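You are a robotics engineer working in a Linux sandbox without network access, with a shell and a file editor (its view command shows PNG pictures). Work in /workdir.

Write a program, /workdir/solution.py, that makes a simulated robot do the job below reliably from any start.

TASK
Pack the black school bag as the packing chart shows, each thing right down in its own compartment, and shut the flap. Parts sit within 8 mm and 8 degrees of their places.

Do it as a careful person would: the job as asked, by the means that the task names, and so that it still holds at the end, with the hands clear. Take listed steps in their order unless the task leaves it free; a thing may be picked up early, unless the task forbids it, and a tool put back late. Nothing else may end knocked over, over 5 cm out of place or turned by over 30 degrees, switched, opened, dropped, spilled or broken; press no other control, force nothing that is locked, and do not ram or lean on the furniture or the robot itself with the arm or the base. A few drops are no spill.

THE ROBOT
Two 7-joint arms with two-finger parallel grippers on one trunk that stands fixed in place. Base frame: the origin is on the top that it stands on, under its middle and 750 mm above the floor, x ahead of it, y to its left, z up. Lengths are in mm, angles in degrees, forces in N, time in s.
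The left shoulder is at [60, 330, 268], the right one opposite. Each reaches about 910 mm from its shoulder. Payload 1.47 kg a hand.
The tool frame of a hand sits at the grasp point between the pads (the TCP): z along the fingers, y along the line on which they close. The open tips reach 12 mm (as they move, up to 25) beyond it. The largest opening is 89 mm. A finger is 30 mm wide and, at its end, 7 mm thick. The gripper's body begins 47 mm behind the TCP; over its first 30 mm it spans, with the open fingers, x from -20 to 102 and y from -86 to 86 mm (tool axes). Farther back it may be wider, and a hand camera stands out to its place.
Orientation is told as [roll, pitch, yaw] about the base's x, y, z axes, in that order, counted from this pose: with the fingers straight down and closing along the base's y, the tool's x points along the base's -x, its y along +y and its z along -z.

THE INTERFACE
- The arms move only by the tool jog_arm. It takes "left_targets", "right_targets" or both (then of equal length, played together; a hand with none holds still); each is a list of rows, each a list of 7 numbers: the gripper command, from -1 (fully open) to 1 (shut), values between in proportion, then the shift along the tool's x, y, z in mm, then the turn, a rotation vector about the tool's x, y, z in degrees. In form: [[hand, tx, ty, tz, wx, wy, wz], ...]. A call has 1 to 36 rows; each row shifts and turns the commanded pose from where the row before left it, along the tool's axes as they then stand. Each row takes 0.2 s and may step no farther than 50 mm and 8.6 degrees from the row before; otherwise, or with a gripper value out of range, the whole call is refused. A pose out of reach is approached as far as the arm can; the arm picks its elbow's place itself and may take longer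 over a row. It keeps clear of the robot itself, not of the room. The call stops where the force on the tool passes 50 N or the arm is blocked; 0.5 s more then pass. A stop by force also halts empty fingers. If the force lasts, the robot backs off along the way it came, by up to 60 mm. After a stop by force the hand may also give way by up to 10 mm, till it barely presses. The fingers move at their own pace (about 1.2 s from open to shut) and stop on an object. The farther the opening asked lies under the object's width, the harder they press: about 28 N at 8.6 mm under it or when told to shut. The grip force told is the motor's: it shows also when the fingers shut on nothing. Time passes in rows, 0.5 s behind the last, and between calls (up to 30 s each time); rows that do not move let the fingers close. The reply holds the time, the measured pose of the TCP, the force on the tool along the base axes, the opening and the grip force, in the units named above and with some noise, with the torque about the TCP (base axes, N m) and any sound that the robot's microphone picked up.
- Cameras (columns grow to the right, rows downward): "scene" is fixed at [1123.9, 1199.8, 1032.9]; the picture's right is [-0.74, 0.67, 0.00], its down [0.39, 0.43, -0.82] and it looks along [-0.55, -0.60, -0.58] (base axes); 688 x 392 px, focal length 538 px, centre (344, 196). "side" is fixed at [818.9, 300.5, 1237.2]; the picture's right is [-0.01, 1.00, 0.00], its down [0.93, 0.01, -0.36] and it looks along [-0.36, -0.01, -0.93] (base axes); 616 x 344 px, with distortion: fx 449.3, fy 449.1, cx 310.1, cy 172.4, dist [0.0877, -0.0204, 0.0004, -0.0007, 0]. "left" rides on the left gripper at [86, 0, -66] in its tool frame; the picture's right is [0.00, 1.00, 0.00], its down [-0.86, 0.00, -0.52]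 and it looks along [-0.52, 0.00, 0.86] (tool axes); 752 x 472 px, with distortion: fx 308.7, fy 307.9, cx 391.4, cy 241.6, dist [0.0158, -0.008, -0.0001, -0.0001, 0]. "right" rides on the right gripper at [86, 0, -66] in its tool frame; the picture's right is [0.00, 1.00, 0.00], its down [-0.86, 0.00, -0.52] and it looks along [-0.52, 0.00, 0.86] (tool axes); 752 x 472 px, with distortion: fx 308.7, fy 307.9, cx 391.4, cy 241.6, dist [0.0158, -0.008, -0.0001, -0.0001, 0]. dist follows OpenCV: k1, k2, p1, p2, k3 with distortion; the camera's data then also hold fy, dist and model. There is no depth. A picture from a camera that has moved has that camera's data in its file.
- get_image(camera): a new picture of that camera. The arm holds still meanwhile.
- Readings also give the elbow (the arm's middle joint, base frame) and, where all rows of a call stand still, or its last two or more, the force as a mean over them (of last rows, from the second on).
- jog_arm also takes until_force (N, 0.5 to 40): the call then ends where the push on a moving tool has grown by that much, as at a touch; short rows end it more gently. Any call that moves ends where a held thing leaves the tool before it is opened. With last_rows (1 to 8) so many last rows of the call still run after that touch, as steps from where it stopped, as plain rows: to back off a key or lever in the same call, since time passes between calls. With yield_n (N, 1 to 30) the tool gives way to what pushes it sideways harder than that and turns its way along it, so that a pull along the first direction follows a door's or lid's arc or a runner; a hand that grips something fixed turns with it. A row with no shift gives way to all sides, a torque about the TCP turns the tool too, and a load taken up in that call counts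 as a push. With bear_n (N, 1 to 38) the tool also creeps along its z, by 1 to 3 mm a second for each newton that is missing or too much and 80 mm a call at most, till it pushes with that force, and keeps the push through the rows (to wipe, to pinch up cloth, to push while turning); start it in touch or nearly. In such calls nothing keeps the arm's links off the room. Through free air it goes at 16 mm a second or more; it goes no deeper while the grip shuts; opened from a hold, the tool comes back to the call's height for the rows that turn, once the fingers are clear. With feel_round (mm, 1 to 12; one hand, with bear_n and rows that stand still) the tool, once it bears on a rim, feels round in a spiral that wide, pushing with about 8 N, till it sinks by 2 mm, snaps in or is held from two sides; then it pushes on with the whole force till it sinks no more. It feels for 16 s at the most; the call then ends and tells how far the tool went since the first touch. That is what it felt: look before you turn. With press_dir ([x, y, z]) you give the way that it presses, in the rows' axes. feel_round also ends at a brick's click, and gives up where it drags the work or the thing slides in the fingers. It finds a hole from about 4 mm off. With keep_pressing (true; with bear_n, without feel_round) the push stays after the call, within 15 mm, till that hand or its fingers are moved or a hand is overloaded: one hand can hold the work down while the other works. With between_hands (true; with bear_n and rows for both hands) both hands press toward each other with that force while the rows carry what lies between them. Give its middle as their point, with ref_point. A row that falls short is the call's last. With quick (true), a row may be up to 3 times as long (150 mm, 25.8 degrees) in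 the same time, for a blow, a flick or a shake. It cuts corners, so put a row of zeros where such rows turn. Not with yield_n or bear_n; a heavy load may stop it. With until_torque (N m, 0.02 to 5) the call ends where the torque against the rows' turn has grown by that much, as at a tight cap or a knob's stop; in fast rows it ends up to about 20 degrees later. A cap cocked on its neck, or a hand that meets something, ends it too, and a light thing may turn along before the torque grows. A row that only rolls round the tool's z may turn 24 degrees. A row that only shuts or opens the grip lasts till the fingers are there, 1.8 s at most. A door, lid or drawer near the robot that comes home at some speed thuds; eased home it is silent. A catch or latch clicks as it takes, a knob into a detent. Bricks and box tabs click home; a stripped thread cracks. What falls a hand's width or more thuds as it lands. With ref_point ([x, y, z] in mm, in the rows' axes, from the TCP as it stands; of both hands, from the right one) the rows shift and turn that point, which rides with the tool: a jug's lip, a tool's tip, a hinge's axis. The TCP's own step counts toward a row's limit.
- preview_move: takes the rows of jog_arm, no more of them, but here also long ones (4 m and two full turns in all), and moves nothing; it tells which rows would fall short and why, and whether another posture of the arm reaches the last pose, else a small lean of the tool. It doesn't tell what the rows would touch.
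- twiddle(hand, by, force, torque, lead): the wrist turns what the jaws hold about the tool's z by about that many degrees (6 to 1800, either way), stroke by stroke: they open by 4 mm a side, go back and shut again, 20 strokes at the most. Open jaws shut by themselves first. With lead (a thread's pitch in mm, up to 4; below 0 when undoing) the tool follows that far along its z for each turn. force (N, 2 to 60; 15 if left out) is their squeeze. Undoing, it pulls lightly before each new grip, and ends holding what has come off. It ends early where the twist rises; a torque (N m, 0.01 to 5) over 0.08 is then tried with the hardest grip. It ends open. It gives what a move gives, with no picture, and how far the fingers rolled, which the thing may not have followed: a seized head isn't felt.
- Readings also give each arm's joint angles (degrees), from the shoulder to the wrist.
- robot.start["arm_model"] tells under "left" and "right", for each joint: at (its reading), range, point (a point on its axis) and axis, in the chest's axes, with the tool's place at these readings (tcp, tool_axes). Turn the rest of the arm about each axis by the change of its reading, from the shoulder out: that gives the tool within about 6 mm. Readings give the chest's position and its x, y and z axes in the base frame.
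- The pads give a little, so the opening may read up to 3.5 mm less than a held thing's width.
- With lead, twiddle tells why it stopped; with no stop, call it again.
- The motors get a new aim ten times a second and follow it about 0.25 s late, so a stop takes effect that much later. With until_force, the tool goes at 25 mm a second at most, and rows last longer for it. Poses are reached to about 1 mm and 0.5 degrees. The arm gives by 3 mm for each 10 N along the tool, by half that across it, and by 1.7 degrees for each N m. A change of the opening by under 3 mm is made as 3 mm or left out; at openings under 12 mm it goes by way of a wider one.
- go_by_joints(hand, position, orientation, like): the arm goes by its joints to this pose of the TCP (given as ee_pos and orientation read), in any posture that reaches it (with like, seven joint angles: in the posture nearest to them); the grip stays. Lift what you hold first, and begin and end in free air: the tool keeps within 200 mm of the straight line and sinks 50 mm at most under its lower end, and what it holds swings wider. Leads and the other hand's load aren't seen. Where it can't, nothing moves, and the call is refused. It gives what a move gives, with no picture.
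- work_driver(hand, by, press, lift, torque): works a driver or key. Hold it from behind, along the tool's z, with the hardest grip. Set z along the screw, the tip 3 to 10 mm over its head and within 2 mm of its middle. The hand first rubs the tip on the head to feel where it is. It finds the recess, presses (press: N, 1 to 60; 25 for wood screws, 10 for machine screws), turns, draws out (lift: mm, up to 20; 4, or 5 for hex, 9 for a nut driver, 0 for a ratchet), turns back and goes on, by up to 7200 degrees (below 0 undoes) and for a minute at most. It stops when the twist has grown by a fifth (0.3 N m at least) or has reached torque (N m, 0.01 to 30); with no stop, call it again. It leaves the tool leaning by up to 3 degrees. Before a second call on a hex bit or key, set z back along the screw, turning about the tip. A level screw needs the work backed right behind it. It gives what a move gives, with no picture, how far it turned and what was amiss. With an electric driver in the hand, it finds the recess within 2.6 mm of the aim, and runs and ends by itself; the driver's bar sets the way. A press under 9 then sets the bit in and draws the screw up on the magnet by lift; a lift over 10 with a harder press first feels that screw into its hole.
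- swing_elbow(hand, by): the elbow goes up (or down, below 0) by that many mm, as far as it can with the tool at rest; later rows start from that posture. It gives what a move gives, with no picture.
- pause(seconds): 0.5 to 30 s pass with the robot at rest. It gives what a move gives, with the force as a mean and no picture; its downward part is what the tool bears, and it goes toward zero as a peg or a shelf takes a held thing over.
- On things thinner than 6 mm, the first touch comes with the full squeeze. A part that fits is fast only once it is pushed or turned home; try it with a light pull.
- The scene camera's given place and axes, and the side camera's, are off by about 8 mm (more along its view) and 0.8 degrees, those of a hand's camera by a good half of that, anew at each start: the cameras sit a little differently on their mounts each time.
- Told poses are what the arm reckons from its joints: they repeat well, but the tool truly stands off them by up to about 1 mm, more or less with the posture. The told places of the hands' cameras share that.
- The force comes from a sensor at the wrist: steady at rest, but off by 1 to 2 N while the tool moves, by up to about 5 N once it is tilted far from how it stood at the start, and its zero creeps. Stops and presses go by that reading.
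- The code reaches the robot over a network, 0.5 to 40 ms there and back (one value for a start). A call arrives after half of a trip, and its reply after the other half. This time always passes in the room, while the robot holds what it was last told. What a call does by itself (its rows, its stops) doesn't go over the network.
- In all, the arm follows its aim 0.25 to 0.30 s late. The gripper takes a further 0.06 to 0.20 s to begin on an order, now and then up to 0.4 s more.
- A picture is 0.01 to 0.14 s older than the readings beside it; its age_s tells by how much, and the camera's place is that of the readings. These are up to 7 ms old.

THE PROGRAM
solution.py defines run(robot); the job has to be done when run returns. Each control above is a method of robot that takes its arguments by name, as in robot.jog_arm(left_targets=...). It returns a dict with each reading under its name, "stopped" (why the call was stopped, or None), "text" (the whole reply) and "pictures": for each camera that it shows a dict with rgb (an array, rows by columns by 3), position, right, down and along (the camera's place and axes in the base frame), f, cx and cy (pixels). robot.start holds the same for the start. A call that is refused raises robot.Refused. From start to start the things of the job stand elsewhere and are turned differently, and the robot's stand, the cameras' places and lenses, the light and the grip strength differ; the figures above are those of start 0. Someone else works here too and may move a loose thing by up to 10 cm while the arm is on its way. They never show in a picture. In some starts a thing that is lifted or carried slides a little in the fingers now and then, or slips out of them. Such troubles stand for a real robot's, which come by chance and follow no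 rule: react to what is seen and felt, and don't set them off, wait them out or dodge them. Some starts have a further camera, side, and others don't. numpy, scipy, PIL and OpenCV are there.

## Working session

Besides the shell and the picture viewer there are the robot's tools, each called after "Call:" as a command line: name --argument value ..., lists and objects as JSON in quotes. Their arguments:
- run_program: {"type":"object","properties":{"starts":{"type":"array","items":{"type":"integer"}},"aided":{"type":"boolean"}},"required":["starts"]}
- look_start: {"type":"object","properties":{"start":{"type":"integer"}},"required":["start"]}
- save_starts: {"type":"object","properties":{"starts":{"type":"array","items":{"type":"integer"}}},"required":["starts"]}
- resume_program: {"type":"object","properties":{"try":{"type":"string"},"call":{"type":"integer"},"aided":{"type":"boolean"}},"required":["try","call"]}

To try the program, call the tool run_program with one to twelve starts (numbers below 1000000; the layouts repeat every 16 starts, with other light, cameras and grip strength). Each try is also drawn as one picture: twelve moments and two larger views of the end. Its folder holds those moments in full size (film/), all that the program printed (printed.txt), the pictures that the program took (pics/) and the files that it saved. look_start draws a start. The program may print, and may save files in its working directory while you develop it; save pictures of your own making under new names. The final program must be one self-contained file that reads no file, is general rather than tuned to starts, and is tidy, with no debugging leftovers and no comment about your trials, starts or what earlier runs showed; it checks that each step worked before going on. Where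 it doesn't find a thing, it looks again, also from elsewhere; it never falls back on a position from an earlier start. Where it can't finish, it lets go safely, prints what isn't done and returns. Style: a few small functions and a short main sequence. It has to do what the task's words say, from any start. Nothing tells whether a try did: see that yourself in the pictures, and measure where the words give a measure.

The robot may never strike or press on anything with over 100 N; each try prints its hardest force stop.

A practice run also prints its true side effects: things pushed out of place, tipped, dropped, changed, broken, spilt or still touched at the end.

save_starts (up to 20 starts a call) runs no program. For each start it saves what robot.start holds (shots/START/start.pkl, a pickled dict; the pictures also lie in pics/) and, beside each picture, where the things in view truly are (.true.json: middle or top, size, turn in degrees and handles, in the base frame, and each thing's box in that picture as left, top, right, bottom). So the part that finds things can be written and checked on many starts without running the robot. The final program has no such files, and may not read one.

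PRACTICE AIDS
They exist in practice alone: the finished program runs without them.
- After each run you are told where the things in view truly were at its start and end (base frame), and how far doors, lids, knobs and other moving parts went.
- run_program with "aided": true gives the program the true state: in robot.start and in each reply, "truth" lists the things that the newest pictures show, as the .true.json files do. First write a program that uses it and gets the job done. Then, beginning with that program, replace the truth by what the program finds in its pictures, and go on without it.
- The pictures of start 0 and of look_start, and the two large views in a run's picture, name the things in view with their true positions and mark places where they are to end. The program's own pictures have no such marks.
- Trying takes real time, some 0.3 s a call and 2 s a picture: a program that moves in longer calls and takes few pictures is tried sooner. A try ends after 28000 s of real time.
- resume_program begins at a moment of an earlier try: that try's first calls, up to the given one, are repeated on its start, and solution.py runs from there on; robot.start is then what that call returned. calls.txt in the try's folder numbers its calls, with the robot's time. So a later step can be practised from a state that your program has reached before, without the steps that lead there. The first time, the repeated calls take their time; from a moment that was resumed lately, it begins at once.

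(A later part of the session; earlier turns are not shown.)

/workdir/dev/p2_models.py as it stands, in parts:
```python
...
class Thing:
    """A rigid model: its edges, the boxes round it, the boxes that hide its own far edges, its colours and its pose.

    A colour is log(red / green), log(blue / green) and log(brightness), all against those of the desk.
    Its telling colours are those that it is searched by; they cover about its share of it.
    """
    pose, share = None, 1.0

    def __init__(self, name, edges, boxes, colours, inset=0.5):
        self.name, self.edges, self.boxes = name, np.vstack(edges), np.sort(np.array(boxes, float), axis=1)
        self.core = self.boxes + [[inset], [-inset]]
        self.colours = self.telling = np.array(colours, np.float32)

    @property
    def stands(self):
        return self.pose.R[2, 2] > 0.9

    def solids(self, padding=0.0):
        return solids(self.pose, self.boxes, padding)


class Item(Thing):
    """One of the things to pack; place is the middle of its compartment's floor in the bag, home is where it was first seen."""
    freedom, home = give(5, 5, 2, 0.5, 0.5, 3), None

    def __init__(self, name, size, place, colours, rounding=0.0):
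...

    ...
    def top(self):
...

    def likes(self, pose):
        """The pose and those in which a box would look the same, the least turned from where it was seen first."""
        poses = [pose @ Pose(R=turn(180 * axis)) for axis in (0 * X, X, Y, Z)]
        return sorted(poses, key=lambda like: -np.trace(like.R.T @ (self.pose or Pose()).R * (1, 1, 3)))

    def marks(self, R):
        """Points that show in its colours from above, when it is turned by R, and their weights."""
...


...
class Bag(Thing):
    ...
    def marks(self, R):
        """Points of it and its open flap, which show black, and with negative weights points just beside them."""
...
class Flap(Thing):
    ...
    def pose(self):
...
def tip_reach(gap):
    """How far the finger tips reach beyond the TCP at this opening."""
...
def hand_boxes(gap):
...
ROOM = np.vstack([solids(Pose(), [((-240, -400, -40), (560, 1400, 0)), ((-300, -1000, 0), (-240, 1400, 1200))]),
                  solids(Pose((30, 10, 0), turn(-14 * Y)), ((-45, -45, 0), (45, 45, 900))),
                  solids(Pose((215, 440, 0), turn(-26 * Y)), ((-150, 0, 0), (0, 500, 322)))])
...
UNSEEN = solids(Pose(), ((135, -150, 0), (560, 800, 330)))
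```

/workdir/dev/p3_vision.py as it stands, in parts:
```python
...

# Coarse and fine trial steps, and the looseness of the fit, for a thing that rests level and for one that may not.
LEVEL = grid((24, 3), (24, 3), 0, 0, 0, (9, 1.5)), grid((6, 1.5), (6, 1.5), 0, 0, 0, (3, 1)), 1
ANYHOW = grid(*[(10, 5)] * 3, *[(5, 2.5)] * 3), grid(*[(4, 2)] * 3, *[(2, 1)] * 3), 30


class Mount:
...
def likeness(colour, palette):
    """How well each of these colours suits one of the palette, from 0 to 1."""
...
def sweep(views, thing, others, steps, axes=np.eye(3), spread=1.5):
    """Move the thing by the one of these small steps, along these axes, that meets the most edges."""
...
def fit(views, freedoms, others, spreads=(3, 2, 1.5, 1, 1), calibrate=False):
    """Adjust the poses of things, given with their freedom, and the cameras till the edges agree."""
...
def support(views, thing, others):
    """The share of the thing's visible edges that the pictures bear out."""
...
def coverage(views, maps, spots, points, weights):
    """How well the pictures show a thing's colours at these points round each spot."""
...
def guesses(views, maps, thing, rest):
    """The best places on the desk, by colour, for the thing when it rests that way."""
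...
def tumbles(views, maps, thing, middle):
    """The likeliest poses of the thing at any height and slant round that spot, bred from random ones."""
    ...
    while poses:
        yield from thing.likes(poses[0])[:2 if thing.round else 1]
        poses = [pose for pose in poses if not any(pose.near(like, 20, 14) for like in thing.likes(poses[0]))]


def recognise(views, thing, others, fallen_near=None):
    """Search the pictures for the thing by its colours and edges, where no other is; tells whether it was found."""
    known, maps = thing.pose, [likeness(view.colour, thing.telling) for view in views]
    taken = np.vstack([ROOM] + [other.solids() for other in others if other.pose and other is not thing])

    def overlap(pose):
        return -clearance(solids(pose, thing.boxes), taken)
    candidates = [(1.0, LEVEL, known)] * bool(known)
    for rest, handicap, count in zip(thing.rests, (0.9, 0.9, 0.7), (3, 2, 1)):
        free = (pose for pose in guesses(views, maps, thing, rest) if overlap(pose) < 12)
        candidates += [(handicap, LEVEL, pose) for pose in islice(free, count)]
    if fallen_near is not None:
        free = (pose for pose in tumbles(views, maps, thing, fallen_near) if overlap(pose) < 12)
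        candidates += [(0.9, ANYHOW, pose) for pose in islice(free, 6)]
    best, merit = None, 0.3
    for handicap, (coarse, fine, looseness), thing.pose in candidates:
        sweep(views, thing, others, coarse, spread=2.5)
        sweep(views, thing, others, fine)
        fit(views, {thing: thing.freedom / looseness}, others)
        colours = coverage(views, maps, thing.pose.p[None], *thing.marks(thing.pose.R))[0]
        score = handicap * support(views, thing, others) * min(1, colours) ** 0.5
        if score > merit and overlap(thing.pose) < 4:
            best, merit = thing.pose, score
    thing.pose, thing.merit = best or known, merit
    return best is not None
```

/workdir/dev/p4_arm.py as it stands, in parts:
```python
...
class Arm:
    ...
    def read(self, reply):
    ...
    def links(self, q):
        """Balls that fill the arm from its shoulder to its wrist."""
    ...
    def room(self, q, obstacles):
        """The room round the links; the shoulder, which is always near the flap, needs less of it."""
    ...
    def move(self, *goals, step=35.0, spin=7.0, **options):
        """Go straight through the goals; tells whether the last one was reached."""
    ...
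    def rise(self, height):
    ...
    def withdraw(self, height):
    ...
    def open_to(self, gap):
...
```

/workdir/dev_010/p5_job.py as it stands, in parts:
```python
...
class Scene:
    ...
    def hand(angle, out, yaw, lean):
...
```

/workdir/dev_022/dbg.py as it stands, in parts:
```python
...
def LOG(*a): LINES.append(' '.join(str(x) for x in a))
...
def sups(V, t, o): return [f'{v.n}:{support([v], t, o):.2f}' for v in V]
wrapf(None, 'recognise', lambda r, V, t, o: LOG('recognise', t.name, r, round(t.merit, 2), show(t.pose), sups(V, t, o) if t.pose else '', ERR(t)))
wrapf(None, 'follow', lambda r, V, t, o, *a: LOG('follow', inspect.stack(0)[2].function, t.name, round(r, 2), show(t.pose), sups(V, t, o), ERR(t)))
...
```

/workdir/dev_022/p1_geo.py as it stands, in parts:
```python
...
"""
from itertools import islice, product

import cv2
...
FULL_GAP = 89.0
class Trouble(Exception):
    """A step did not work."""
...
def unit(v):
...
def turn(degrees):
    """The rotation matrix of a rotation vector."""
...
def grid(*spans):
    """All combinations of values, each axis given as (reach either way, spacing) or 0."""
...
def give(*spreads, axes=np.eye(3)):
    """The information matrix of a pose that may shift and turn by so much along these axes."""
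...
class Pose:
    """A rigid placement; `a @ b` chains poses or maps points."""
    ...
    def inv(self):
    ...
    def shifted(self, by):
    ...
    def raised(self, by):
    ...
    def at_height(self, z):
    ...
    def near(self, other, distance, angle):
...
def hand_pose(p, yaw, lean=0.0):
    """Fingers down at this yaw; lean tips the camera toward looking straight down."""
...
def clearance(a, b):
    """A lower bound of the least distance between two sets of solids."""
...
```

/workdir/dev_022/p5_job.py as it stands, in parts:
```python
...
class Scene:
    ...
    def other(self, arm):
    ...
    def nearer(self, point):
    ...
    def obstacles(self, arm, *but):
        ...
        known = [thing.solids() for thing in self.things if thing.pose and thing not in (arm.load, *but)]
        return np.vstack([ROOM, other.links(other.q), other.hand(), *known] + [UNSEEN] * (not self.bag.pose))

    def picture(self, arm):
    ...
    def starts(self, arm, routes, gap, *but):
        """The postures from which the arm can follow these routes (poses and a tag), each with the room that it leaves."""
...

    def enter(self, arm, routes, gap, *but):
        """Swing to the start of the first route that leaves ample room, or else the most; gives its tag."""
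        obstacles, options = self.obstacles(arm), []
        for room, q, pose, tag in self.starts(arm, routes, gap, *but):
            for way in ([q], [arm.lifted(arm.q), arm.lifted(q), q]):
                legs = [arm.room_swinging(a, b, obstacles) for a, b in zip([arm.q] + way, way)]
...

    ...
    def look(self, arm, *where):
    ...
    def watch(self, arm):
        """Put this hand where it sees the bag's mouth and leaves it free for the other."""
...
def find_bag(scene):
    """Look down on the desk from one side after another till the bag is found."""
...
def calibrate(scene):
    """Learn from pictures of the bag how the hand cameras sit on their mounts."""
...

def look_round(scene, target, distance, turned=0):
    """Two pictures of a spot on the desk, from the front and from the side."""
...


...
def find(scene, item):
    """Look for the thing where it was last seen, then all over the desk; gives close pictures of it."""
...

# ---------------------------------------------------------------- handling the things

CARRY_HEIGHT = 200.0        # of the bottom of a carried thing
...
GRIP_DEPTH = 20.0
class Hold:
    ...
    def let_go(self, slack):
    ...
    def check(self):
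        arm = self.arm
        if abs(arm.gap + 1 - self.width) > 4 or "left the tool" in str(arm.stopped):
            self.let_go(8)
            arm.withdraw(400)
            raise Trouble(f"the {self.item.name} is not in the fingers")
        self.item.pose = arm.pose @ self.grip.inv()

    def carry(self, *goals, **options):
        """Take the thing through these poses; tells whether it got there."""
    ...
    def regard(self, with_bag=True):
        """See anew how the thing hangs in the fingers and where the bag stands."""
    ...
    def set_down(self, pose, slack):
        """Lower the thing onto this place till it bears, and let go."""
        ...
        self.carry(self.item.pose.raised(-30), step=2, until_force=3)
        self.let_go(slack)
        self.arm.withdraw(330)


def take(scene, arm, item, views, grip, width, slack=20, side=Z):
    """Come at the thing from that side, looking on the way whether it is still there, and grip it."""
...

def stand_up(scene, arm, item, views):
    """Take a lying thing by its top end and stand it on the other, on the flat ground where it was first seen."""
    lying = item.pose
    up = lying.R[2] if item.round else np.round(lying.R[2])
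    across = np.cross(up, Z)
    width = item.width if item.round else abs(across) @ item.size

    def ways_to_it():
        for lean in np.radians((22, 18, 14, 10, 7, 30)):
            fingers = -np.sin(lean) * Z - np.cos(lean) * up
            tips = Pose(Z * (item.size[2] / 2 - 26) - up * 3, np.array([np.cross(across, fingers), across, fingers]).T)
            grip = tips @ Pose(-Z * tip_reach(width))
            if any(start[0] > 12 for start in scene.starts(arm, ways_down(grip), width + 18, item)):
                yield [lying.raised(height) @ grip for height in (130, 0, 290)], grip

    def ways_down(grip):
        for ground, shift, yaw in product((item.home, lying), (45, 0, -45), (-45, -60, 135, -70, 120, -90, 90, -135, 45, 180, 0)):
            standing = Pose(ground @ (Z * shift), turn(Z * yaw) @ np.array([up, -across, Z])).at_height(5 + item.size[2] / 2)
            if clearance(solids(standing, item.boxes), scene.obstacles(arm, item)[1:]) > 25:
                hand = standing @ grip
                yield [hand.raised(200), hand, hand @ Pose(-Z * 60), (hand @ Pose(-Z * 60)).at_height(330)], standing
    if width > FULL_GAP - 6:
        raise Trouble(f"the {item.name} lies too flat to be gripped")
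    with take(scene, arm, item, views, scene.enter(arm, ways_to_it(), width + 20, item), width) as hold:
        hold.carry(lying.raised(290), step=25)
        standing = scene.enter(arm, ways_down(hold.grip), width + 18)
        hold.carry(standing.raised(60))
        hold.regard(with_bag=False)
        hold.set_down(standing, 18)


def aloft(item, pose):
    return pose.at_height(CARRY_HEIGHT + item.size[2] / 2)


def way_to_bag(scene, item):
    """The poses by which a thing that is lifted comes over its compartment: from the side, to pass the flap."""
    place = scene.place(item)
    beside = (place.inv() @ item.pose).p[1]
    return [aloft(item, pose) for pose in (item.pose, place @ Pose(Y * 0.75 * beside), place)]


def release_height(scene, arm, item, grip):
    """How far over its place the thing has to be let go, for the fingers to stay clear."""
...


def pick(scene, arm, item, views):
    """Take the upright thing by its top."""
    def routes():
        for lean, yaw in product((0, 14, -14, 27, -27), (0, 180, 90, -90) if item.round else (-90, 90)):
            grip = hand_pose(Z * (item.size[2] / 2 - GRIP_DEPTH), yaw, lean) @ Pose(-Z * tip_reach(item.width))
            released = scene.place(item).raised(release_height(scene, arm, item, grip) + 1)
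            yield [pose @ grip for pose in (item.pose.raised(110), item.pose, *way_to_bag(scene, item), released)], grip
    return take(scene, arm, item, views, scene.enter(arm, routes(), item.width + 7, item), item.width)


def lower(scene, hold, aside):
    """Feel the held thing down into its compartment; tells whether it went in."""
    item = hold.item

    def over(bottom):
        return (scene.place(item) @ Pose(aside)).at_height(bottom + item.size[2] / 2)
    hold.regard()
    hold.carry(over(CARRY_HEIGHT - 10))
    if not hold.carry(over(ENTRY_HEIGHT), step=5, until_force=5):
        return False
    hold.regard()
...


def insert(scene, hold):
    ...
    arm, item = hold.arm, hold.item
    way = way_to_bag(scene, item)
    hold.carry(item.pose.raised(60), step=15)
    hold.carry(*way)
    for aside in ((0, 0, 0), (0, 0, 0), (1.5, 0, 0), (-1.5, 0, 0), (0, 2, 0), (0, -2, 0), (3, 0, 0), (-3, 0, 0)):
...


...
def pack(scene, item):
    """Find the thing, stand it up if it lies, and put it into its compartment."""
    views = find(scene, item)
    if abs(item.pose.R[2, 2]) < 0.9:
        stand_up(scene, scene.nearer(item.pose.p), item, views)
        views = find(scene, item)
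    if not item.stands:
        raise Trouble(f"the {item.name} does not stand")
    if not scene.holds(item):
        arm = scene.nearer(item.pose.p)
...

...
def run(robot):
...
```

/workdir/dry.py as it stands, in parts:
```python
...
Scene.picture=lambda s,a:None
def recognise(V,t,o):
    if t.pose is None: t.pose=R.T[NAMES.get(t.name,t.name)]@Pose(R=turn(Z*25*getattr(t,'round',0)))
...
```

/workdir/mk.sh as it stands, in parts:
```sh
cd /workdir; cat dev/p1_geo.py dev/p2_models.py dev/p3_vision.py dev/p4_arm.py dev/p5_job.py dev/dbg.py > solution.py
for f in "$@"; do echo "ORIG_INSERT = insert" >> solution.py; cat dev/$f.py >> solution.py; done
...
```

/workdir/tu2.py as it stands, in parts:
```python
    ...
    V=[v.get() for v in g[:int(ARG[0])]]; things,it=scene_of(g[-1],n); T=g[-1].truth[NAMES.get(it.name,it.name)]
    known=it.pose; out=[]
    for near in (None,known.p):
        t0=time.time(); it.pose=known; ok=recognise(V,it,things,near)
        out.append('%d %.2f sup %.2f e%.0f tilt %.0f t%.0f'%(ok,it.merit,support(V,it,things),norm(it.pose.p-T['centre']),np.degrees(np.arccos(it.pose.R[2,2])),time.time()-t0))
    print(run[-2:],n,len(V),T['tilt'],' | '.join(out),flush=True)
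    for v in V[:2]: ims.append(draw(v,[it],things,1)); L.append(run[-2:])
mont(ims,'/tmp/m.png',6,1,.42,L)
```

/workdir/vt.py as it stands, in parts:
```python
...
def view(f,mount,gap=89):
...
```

View /tmp/m.png

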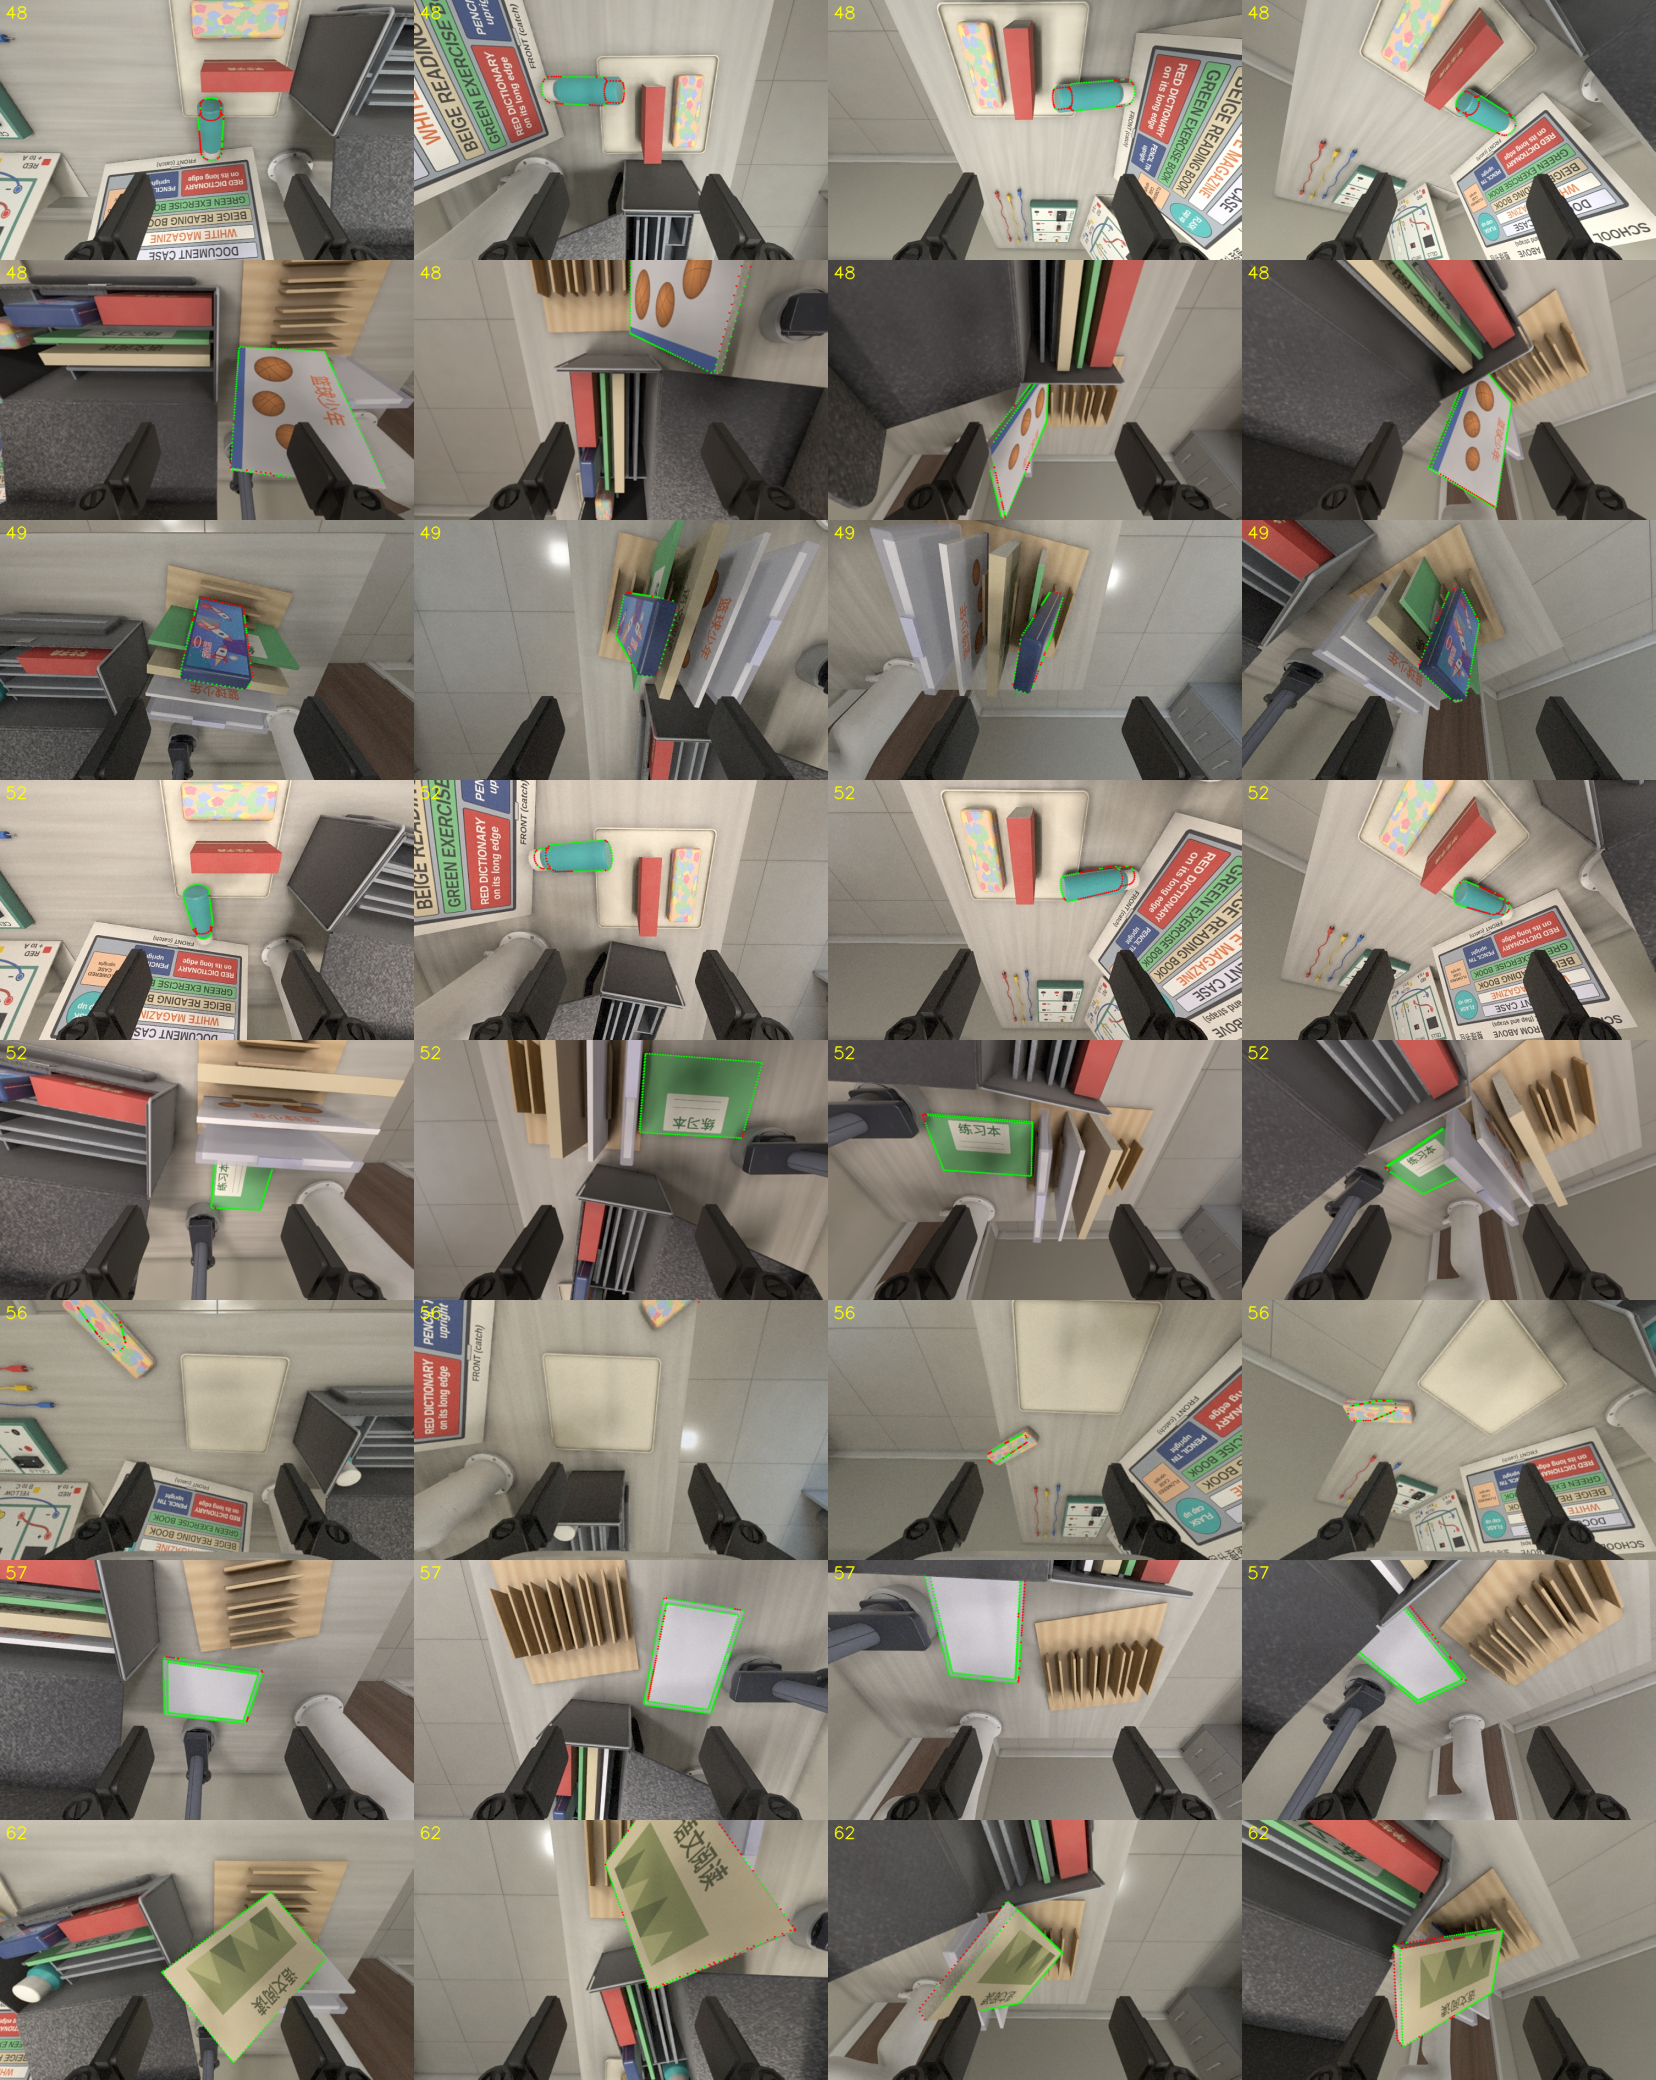

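```bash
cd /workdir && python - <<'E'
def sub(s,a,b):
    assert s.count(a)==1,(s.count(a),a)
    return s.replace(a,b)
s=open('dev/p1_geo.py').read()
s=sub(s,"from itertools import islice, product\n","from contextlib import suppress\nfrom itertools import islice, product\n")
open('dev/p1_geo.py','w').write(s)

s=open('dev/p2_models.py').read()
s=sub(s,"return self.pose.R[2, 2] > 0.9\n","return self.pose.R[2, 2] > 0.99\n")
s=sub(s,"    freedom, home = give(5, 5, 2, 0.5, 0.5, 3), None\n","    freedom, home, handled = give(5, 5, 2, 0.5, 0.5, 3), None, False\n")
s=sub(s,'''        """The pose and those in which a box would look the same, the least turned from where it was seen first."""
        poses = [pose @ Pose(R=turn(180 * axis)) for axis in (0 * X, X, Y, Z)]
''','''        """The pose and those in which the thing would look the same, the nearest to how it was last seen first."""
        poses = [pose] + [pose @ Pose(R=turn(180 * axis)) for axis in (X, Y, Z) if not self.round]
''')
open('dev/p2_models.py','w').write(s)

s=open('dev/p3_vision.py').read()
s=sub(s,'''
# Coarse and fine trial steps, and the looseness of the fit, for a thing that rests level and for one that may not.
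LEVEL = grid((24, 3), (24, 3), 0, 0, 0, (9, 1.5)), grid((6, 1.5), (6, 1.5), 0, 0, 0, (3, 1)), 1
ANYHOW = grid(*[(10, 5)] * 3, *[(5, 2.5)] * 3), grid(*[(4, 2)] * 3, *[(2, 1)] * 3), 30
''','')
s=sub(s,"        yield from thing.likes(poses[0])[:2 if thing.round else 1]\n        poses = [pose for pose in poses if not any(pose.near(like, 20, 14) for like in thing.likes(poses[0]))]",
"        likes = thing.likes(poses[0])\n        yield likes[0]\n        poses = [pose for pose in poses if not any(pose.near(like, 20, 14) for like in likes)]")
a=s.index('def recognise(')
s=s[:a]+'''def recognise(views, thing, others, fallen_near=None):
    """Search the pictures for the thing by its colours and edges, where no other is; tells whether it was found."""
    known, maps = thing.pose, [likeness(view.colour, thing.telling) for view in views]
    taken = np.vstack([ROOM] + [other.solids() for other in others if other.pose and other is not thing])

    def overlap(pose):
        return -clearance(solids(pose, thing.boxes), taken)

    def best_free(poses, count, handicap):
        return [(handicap, pose) for pose in islice((pose for pose in poses if overlap(pose) < 12), count)]
    candidates = [(1.0, known)] * bool(known)
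    for rest, count, handicap in zip(thing.rests, (3, 2, 1), (0.9, 0.9, 0.7)):
        candidates += best_free(guesses(views, maps, thing, rest), count, handicap)
    steps, freedom, leeway = [grid((6, 1.5), (6, 1.5), 0, 0, 0, (3, 1))], thing.freedom, 4 if thing.stood else 8
    if fallen_near is not None:
        candidates += best_free(tumbles(views, maps, thing, fallen_near), 6, 0.9)
        steps, freedom = [grid(*[(2 * k, k)] * 3, *[(k, k / 2)] * 3) for k in (5, 2)], thing.freedom / 30
    best, merit = None, 0.3
    for handicap, thing.pose in candidates:
        sweep(views, thing, others, grid((24, 3), (24, 3), 0, 0, 0, (9, 1.5)), spread=2.5)
        for trials in steps:
            sweep(views, thing, others, trials)
        fit(views, {thing: freedom}, others)
        colours = coverage(views, maps, thing.pose.p[None], *thing.marks(thing.pose.R))[0]
        score = handicap * support(views, thing, others) * min(1, colours) ** 0.5
        if score > merit and overlap(thing.pose) < leeway:
            best, merit = thing.pose, score
    thing.pose, thing.merit = best or known, merit
    return best is not None
'''.replace("4 if thing.stood else 8","8 if thing.handled else 4")
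open('dev/p3_vision.py','w').write(s)
s=open('dev/p2_models.py').read()
s=sub(s,"    pose, share = None, 1.0\n","    pose, share, handled = None, 1.0, False\n")
s=sub(s,"    freedom, home, handled = give(5, 5, 2, 0.5, 0.5, 3), None, False\n","    freedom, home = give(5, 5, 2, 0.5, 0.5, 3), None\n")
open('dev/p2_models.py','w').write(s)

s=open('dev/p5_job.py').read()
s=sub(s,'''        return np.vstack([ROOM, other.links(other.q), other.hand(), *known] + [UNSEEN] * (not self.bag.pose))
''','''        racked = [item.home for item in self.items if item.home and self.nearer(item.home.p) is self.right]
        rack = [solids(home.at_height(0), ((-24, -62, 0), (24, 62, 56))) for home in racked]
        return np.vstack([ROOM, other.links(other.q), other.hand(), *known, *rack] + [UNSEEN] * (not self.bag.pose))
''')
s=sub(s,"        for room, q, pose, tag in self.starts(arm, routes, gap, *but):\n            for way","        for room, q, pose, tag in islice(self.starts(arm, routes, gap, *but), 80):\n            for way")
a=s.index('def look_round('); b=s.index('# ---------------------------------------------------------------- handling')
s=s[:a]+'''def look_round(scene, spot, distance, count):
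    """Pictures of a spot on the desk from so many sides, as far as the nearer arm reaches them."""
    arm, views = scene.nearer(spot), []
    scene.watch(scene.other(arm))
    arm.open_to(FULL_GAP)
    for azimuth, elevation in ((0, 68), (-90, 82), (50, 55), (90, 62), (-40, 75)):
        with suppress(Trouble):
            views.append(scene.look(arm, spot, azimuth * arm.sense, elevation, distance))
        if len(views) == count:
            break
    if len(views) < 2:
        raise Trouble(f"the {arm.side} camera cannot be brought round")
    return views


def survey(scene):
    """Find the bag and get a first idea of where the things stand beside it."""
    for arm in (scene.left, scene.right):
        arm.rise(420)
    if scene.bag.pose:
        scene.watch(scene.right)
    find_bag(scene)
    calibrate(scene)
    for count, side in product((2, 4), (Y, -Y)):
        if not all(item.pose for item in scene.items):
            views = look_round(scene, scene.bag.pose.p + 320 * side + (40, 0, 100), 330, count)
            for item in scene.items:
                if not item.pose and recognise(views, item, scene.things):
                    item.home = item.pose


def look_closely(scene, item, views=()):
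    """Look at the thing where it was last seen; gives the pictures if it is there."""
    views = [*views, *look_round(scene, item.pose.at_height(min(165, item.top)).p, 260, 2)]
    return views if recognise(views, item, scene.things) else None


def search(scene, item):
    """Look for the thing, however it may have fallen, round where it was last seen and then all over the desk."""
    for spot in ([item.pose.at_height(110).p] if item.pose else []) + [np.array([380, y, 110]) for y in (560, -120, 220)]:
        views = look_round(scene, spot, 340, 4)
        if recognise(views, item, scene.things, spot) and (views := look_closely(scene, item, views)):
            item.home = item.home or item.pose
            return views
    item.pose = None
    raise Trouble(f"the {item.name} was not found")


'''+s[b:]
s=sub(s,'''        arm = self.arm
        if abs(arm.gap + 1 - self.width) > 4 or "left the tool" in str(arm.stopped):
            self.let_go(8)
            arm.withdraw(400)
            raise Trouble(f"the {self.item.name} is not in the fingers")
        self.item.pose = arm.pose @ self.grip.inv()
''','''        arm, item = self.arm, self.item
        item.pose = arm.pose @ self.grip.inv()
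        if abs(arm.gap + 1 - self.width) > 4 or "left the tool" in str(arm.stopped):
            item.pose = Pose(item.pose.at_height(self.origin.p[2]).p, self.origin.R)
            self.let_go(8)
            arm.withdraw(400)
            raise Trouble(f"the {item.name} is not in the fingers")
''')
s=sub(s,'''        self.let_go(slack)
        self.arm.withdraw(330)
''','''        self.let_go(slack)
        self.arm.move(self.arm.aim.raised(60), step=20)
        self.arm.rise(330)
''')
a=s.index('def stand_up('); b=s.index('def release_height')
s=s[:a]+'''def stand_up(scene, arm, item, views):
    """Take a lying thing by its top end and stand it on the other, if possible on the flat ground where it was first seen."""
    lying = item.pose
    up = unit(lying.R[2] * (1, 1, 0)) if item.round else np.round(lying.R[2] * (1, 1, 0))
    across = np.cross(up, Z)
    width = item.width if item.round else abs(across) @ item.size
    spots = [item.home @ (Z * shift) for shift in ((45, 0, -45) if item.home.R[2, 2] < 0.5 else (0,))]
    spots += sorted(grid((100, 50), (550, 50), 0) + (370, 250, 0), key=lambda spot: norm(spot - lying.p))[:30]

    def ways_to_it():
        for lean in np.radians((22, 18, 14, 10, 7, 30)):
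            fingers = -np.sin(lean) * Z - np.cos(lean) * up
            tips = Z * (item.size[2] / 2 - 26) + up * max(-3, abs(up) @ item.size / 2 - 31)
            grip = Pose(tips, np.array([np.cross(across, fingers), across, fingers]).T) @ Pose(-Z * tip_reach(width))
            route = [lying.raised(height) @ grip for height in (130, 0, 290)], grip
            if scene.passable(arm, [route], width + 20, item) and scene.passable(arm, ways_down(grip), width + 18, item):
                yield route

    def ways_down(grip):
        for spot, yaw in product(spots, (-45, -60, 135, -70, 120, -90, 90, -135, 45, 180, 0)):
            standing = Pose(spot, turn(Z * yaw) @ np.array([up, -across, Z])).at_height(5 + item.size[2] / 2)
            if clearance(solids(standing, item.boxes), scene.obstacles(arm, item)[1:]) > 25:
                yield [standing.raised(200) @ grip, standing @ grip], standing
    with take(scene, arm, item, views, scene.enter(arm, ways_to_it(), width + 20, item), width) as hold:
        hold.carry(lying.raised(290), step=25)
        standing = scene.enter(arm, ways_down(hold.grip), width + 18)
        hold.carry(standing.raised(60))
        hold.regard(with_bag=False)
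        hold.set_down(standing, 18)


def aloft(item, pose):
    return pose.at_height(CARRY_HEIGHT + item.size[2] / 2)


def way_to_bag(scene, item):
    """The poses by which a thing is drawn out, set upright and brought over its compartment: from the side, past the flap."""
    place, face = scene.place(item), item.pose.R[:, 0]
    drawn = item.pose.shifted(60 * unit(Z - face * face[2] * (abs(face[2]) < 0.6)))
    high = drawn.at_height(CARRY_HEIGHT + norm(item.size) / 2)
    lifted = [aloft(item, drawn)] if item.stands else [high, Pose(high.p, place.R)]
    beside = place @ Pose(Y * 0.75 * (place.inv() @ item.pose).p[1])
    return [drawn, *lifted, aloft(item, beside), aloft(item, place)]


'''+s[b:]
s=sub(s,'''    def enter(self, arm, routes, gap, *but):''','''    def passable(self, *what):
        return any(room > 12 for room, *_ in islice(self.starts(*what), 80))

    def enter(self, arm, routes, gap, *but):''')
a=s.index('def pick('); b=s.index('def lower(')
s=s[:a]+'''def pick(scene, arm, item, views):
    """Take the thing by its top, as near the middle as there is room. Of a fallen box, either end may serve as the top."""
    def routes(shift):
        for lean, yaw in product((0, 14, -14, 27, -27, 45, -45), (0, 180, 90, -90) if item.round else (-90, 90)):
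            grip = hand_pose((0, shift, item.size[2] / 2 - GRIP_DEPTH), yaw, lean) @ Pose(-Z * tip_reach(item.width))
            height = release_height(scene, arm, item, grip)
            if height < 60 and clearance(solids(grip, hand_boxes(item.width)[-3:]), solids(Pose(), item.boxes)) > 2:
                way = item.pose @ Pose(Z * 110), item.pose, *way_to_bag(scene, item), scene.place(item).raised(height + 1)
                yield [pose @ grip for pose in way], grip
    seen, grip = item.pose, None
    for shift, item.pose in product(item.size[1] * np.array([0, 0.18, -0.18, 0.36, -0.36]), item.likes(seen)):
        with suppress(Trouble):
            grip = scene.enter(arm, routes(shift), item.width + 7, item)
        if grip:
            return take(scene, arm, item, views, grip, item.width, 20 if item.stands else 9, item.pose.R[:, 2])
    item.pose = seen
    raise Trouble(f"the {item.name} lies where it cannot be gripped")


'''+s[b:]
s=sub(s,'''    way = way_to_bag(scene, item)
    hold.carry(item.pose.raised(60), step=15)
''','''    drawn, *way = way_to_bag(scene, item)
    hold.carry(drawn, step=15)
''')
s=sub(s,'''    views = find(scene, item)
    if abs(item.pose.R[2, 2]) < 0.9:
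        stand_up(scene, scene.nearer(item.pose.p), item, views)
        views = find(scene, item)
    if not item.stands:
        raise Trouble(f"the {item.name} does not stand")
''','''    views = item.pose and not item.handled and look_closely(scene, item) or search(scene, item)
    item.handled = True
    if abs(item.pose.R[2, 2]) < 0.5 and item.size[1] < FULL_GAP - 6:
        stand_up(scene, scene.nearer(item.pose.p), item, views)
        views = look_closely(scene, item)
        if not (views and item.stands):
            raise Trouble(f"the {item.name} does not stand")
''')
open('dev/p5_job.py','w').write(s)
s=open('dev/dbg.py').read()
s=sub(s,"lambda r, V, t, o: LOG('recognise'","lambda r, V, t, o, *a: LOG('recognise'")
open('dev/dbg.py','w').write(s)
s=open('dry.py').read()
s=sub(s,"def recognise(V,t,o):","def recognise(V,t,o,near=None):")
open('dry.py','w').write(s)
s=open('tu2.py').read()
s=sub(s,"known=it.pose; out=[]","known=it.pose=it.pose.at_height(it.size[2]/2+6); out=[]; it.handled=True")
s=sub(s,"for near in (None,known.p):","for near in (known.p,None):")
s=sub(s,"t0=time.time(); it.pose=known; ok","t0=time.time(); ok")
s=sub(s,"    for v in V[:2]","    pickle.dump({t.name:(t.pose.p,t.pose.R) for t in things if t.pose},open(f'/tmp/drop_{run[-2:]}{n[0]}.pkl','wb'))\n    for v in V[:2]")
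open('tu2.py','w').write(s)
E
(OMP_NUM_THREADS=1 timeout 560 python tu2.py 4 white pencil docume green beige > /tmp/a.txt 2>&1 &  OMP_NUM_THREADS=1 timeout 560 python tu2.py 4 teal flower red > /tmp/b.txt 2>&1; wait); cat /tmp/a.txt /tmp/b.txt; cat dall.sh
```

```text
48 white 4 83 1 0.54 sup 0.71 e2 tilt 82 t23 | 1 0.60 sup 0.76 e2 tilt 82 t9
49 pencil 4 13 1 0.60 sup 0.74 e2 tilt 13 t11 | 1 0.66 sup 0.74 e2 tilt 13 t2
51 docume 4 90 1 0.68 sup 0.87 e3 tilt 89 t22 | 1 0.75 sup 0.85 e3 tilt 89 t4
52 green 4 90 1 0.34 sup 0.91 e3 tilt 90 t12 | 1 0.38 sup 0.91 e3 tilt 90 t1
54 beige 3 79 1 0.53 sup 0.90 e2 tilt 79 t8 | 1 0.59 sup 0.90 e2 tilt 79 t1
55 docume 4 90 1 0.50 sup 0.66 e2 tilt 90 t22 | 1 0.55 sup 0.63 e2 tilt 90 t6
56 beige 4 37 1 0.41 sup 0.75 e2 tilt 37 t15 | 1 0.46 sup 0.75 e2 tilt 37 t4
57 docume 4 90 1 0.43 sup 0.48 e13 tilt 91 t15 | 1 0.48 sup 0.48 e13 tilt 91 t3
58 white 4 20 1 0.58 sup 0.70 e2 tilt 19 t19 | 1 0.64 sup 0.67 e2 tilt 19 t8
59 green 4 0 1 0.83 sup 0.72 e2 tilt 0 t14 | 1 0.83 sup 0.84 e2 tilt 0 t3
61 docume 4 90 1 0.51 sup 0.71 e3 tilt 90 t18 | 1 0.57 sup 0.70 e3 tilt 90 t4
62 beige 4 63 1 0.59 sup 0.67 e2 tilt 63 t13 | 1 0.65 sup 0.69 e2 tilt 63 t4
48 teal 4 100 0 0.30 sup 0.12 e112 tilt 2 t14 | 0 0.30 sup 0.12 e112 tilt 2 t2
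51 flower 4 87 1 0.41 sup 0.73 e3 tilt 93 t14 | 1 0.59 sup 0.75 e3 tilt 93 t4
52 teal 4 98 0 0.30 sup 0.12 e135 tilt 1 t13 | 0 0.30 sup 0.11 e135 tilt 1 t2
54 flower 4 90 1 0.53 sup 0.59 e4 tilt 89 t16 | 1 0.58 sup 0.55 e4 tilt 89 t5
55 red 4 95 1 0.49 sup 0.88 e2 tilt 85 t10 | 1 0.55 sup 0.89 e2 tilt 85 t1
56 flower 4 90 1 0.61 sup 0.70 e9 tilt 90 t15 | 1 0.67 sup 0.63 e9 tilt 90 t4
57 flower 4 90 1 0.54 sup 0.63 e6 tilt 91 t17 | 1 0.57 sup 0.68 e9 tilt 90 t5
58 flower 4 86 1 0.60 sup 0.66 e5 tilt 89 t13 | 1 0.65 sup 0.67 e5 tilt 89 t5
59 flower 4 87 1 0.39 sup 0.59 e2 tilt 89 t13 | 1 0.56 sup 0.60 e2 tilt 89 t4
61 teal 4 98 1 0.39 sup 0.43 e6 tilt 90 t9 | 1 0.43 sup 0.44 e6 tilt 90 t1
62 flower 4 87 1 0.36 sup 0.55 e2 tilt 93 t14 | 1 0.52 sup 0.57 e2 tilt 93 t4
export OMP_NUM_THREADS=1
timeout 560 python dry.py 0 1 2 3 4 5 6 7 8 > /tmp/dA.txt 2>&1 &
timeout 560 python dry.py 9 10 11 12 13 14 15 > /tmp/dB.txt 2>&1; wait
cat /tmp/dA.txt /tmp/dB.txt | tr '\n' ' ' | sed 's/start/\n/g; s/array//g; s/  */ /g' | tr -d "'" | cut -c1-230
```

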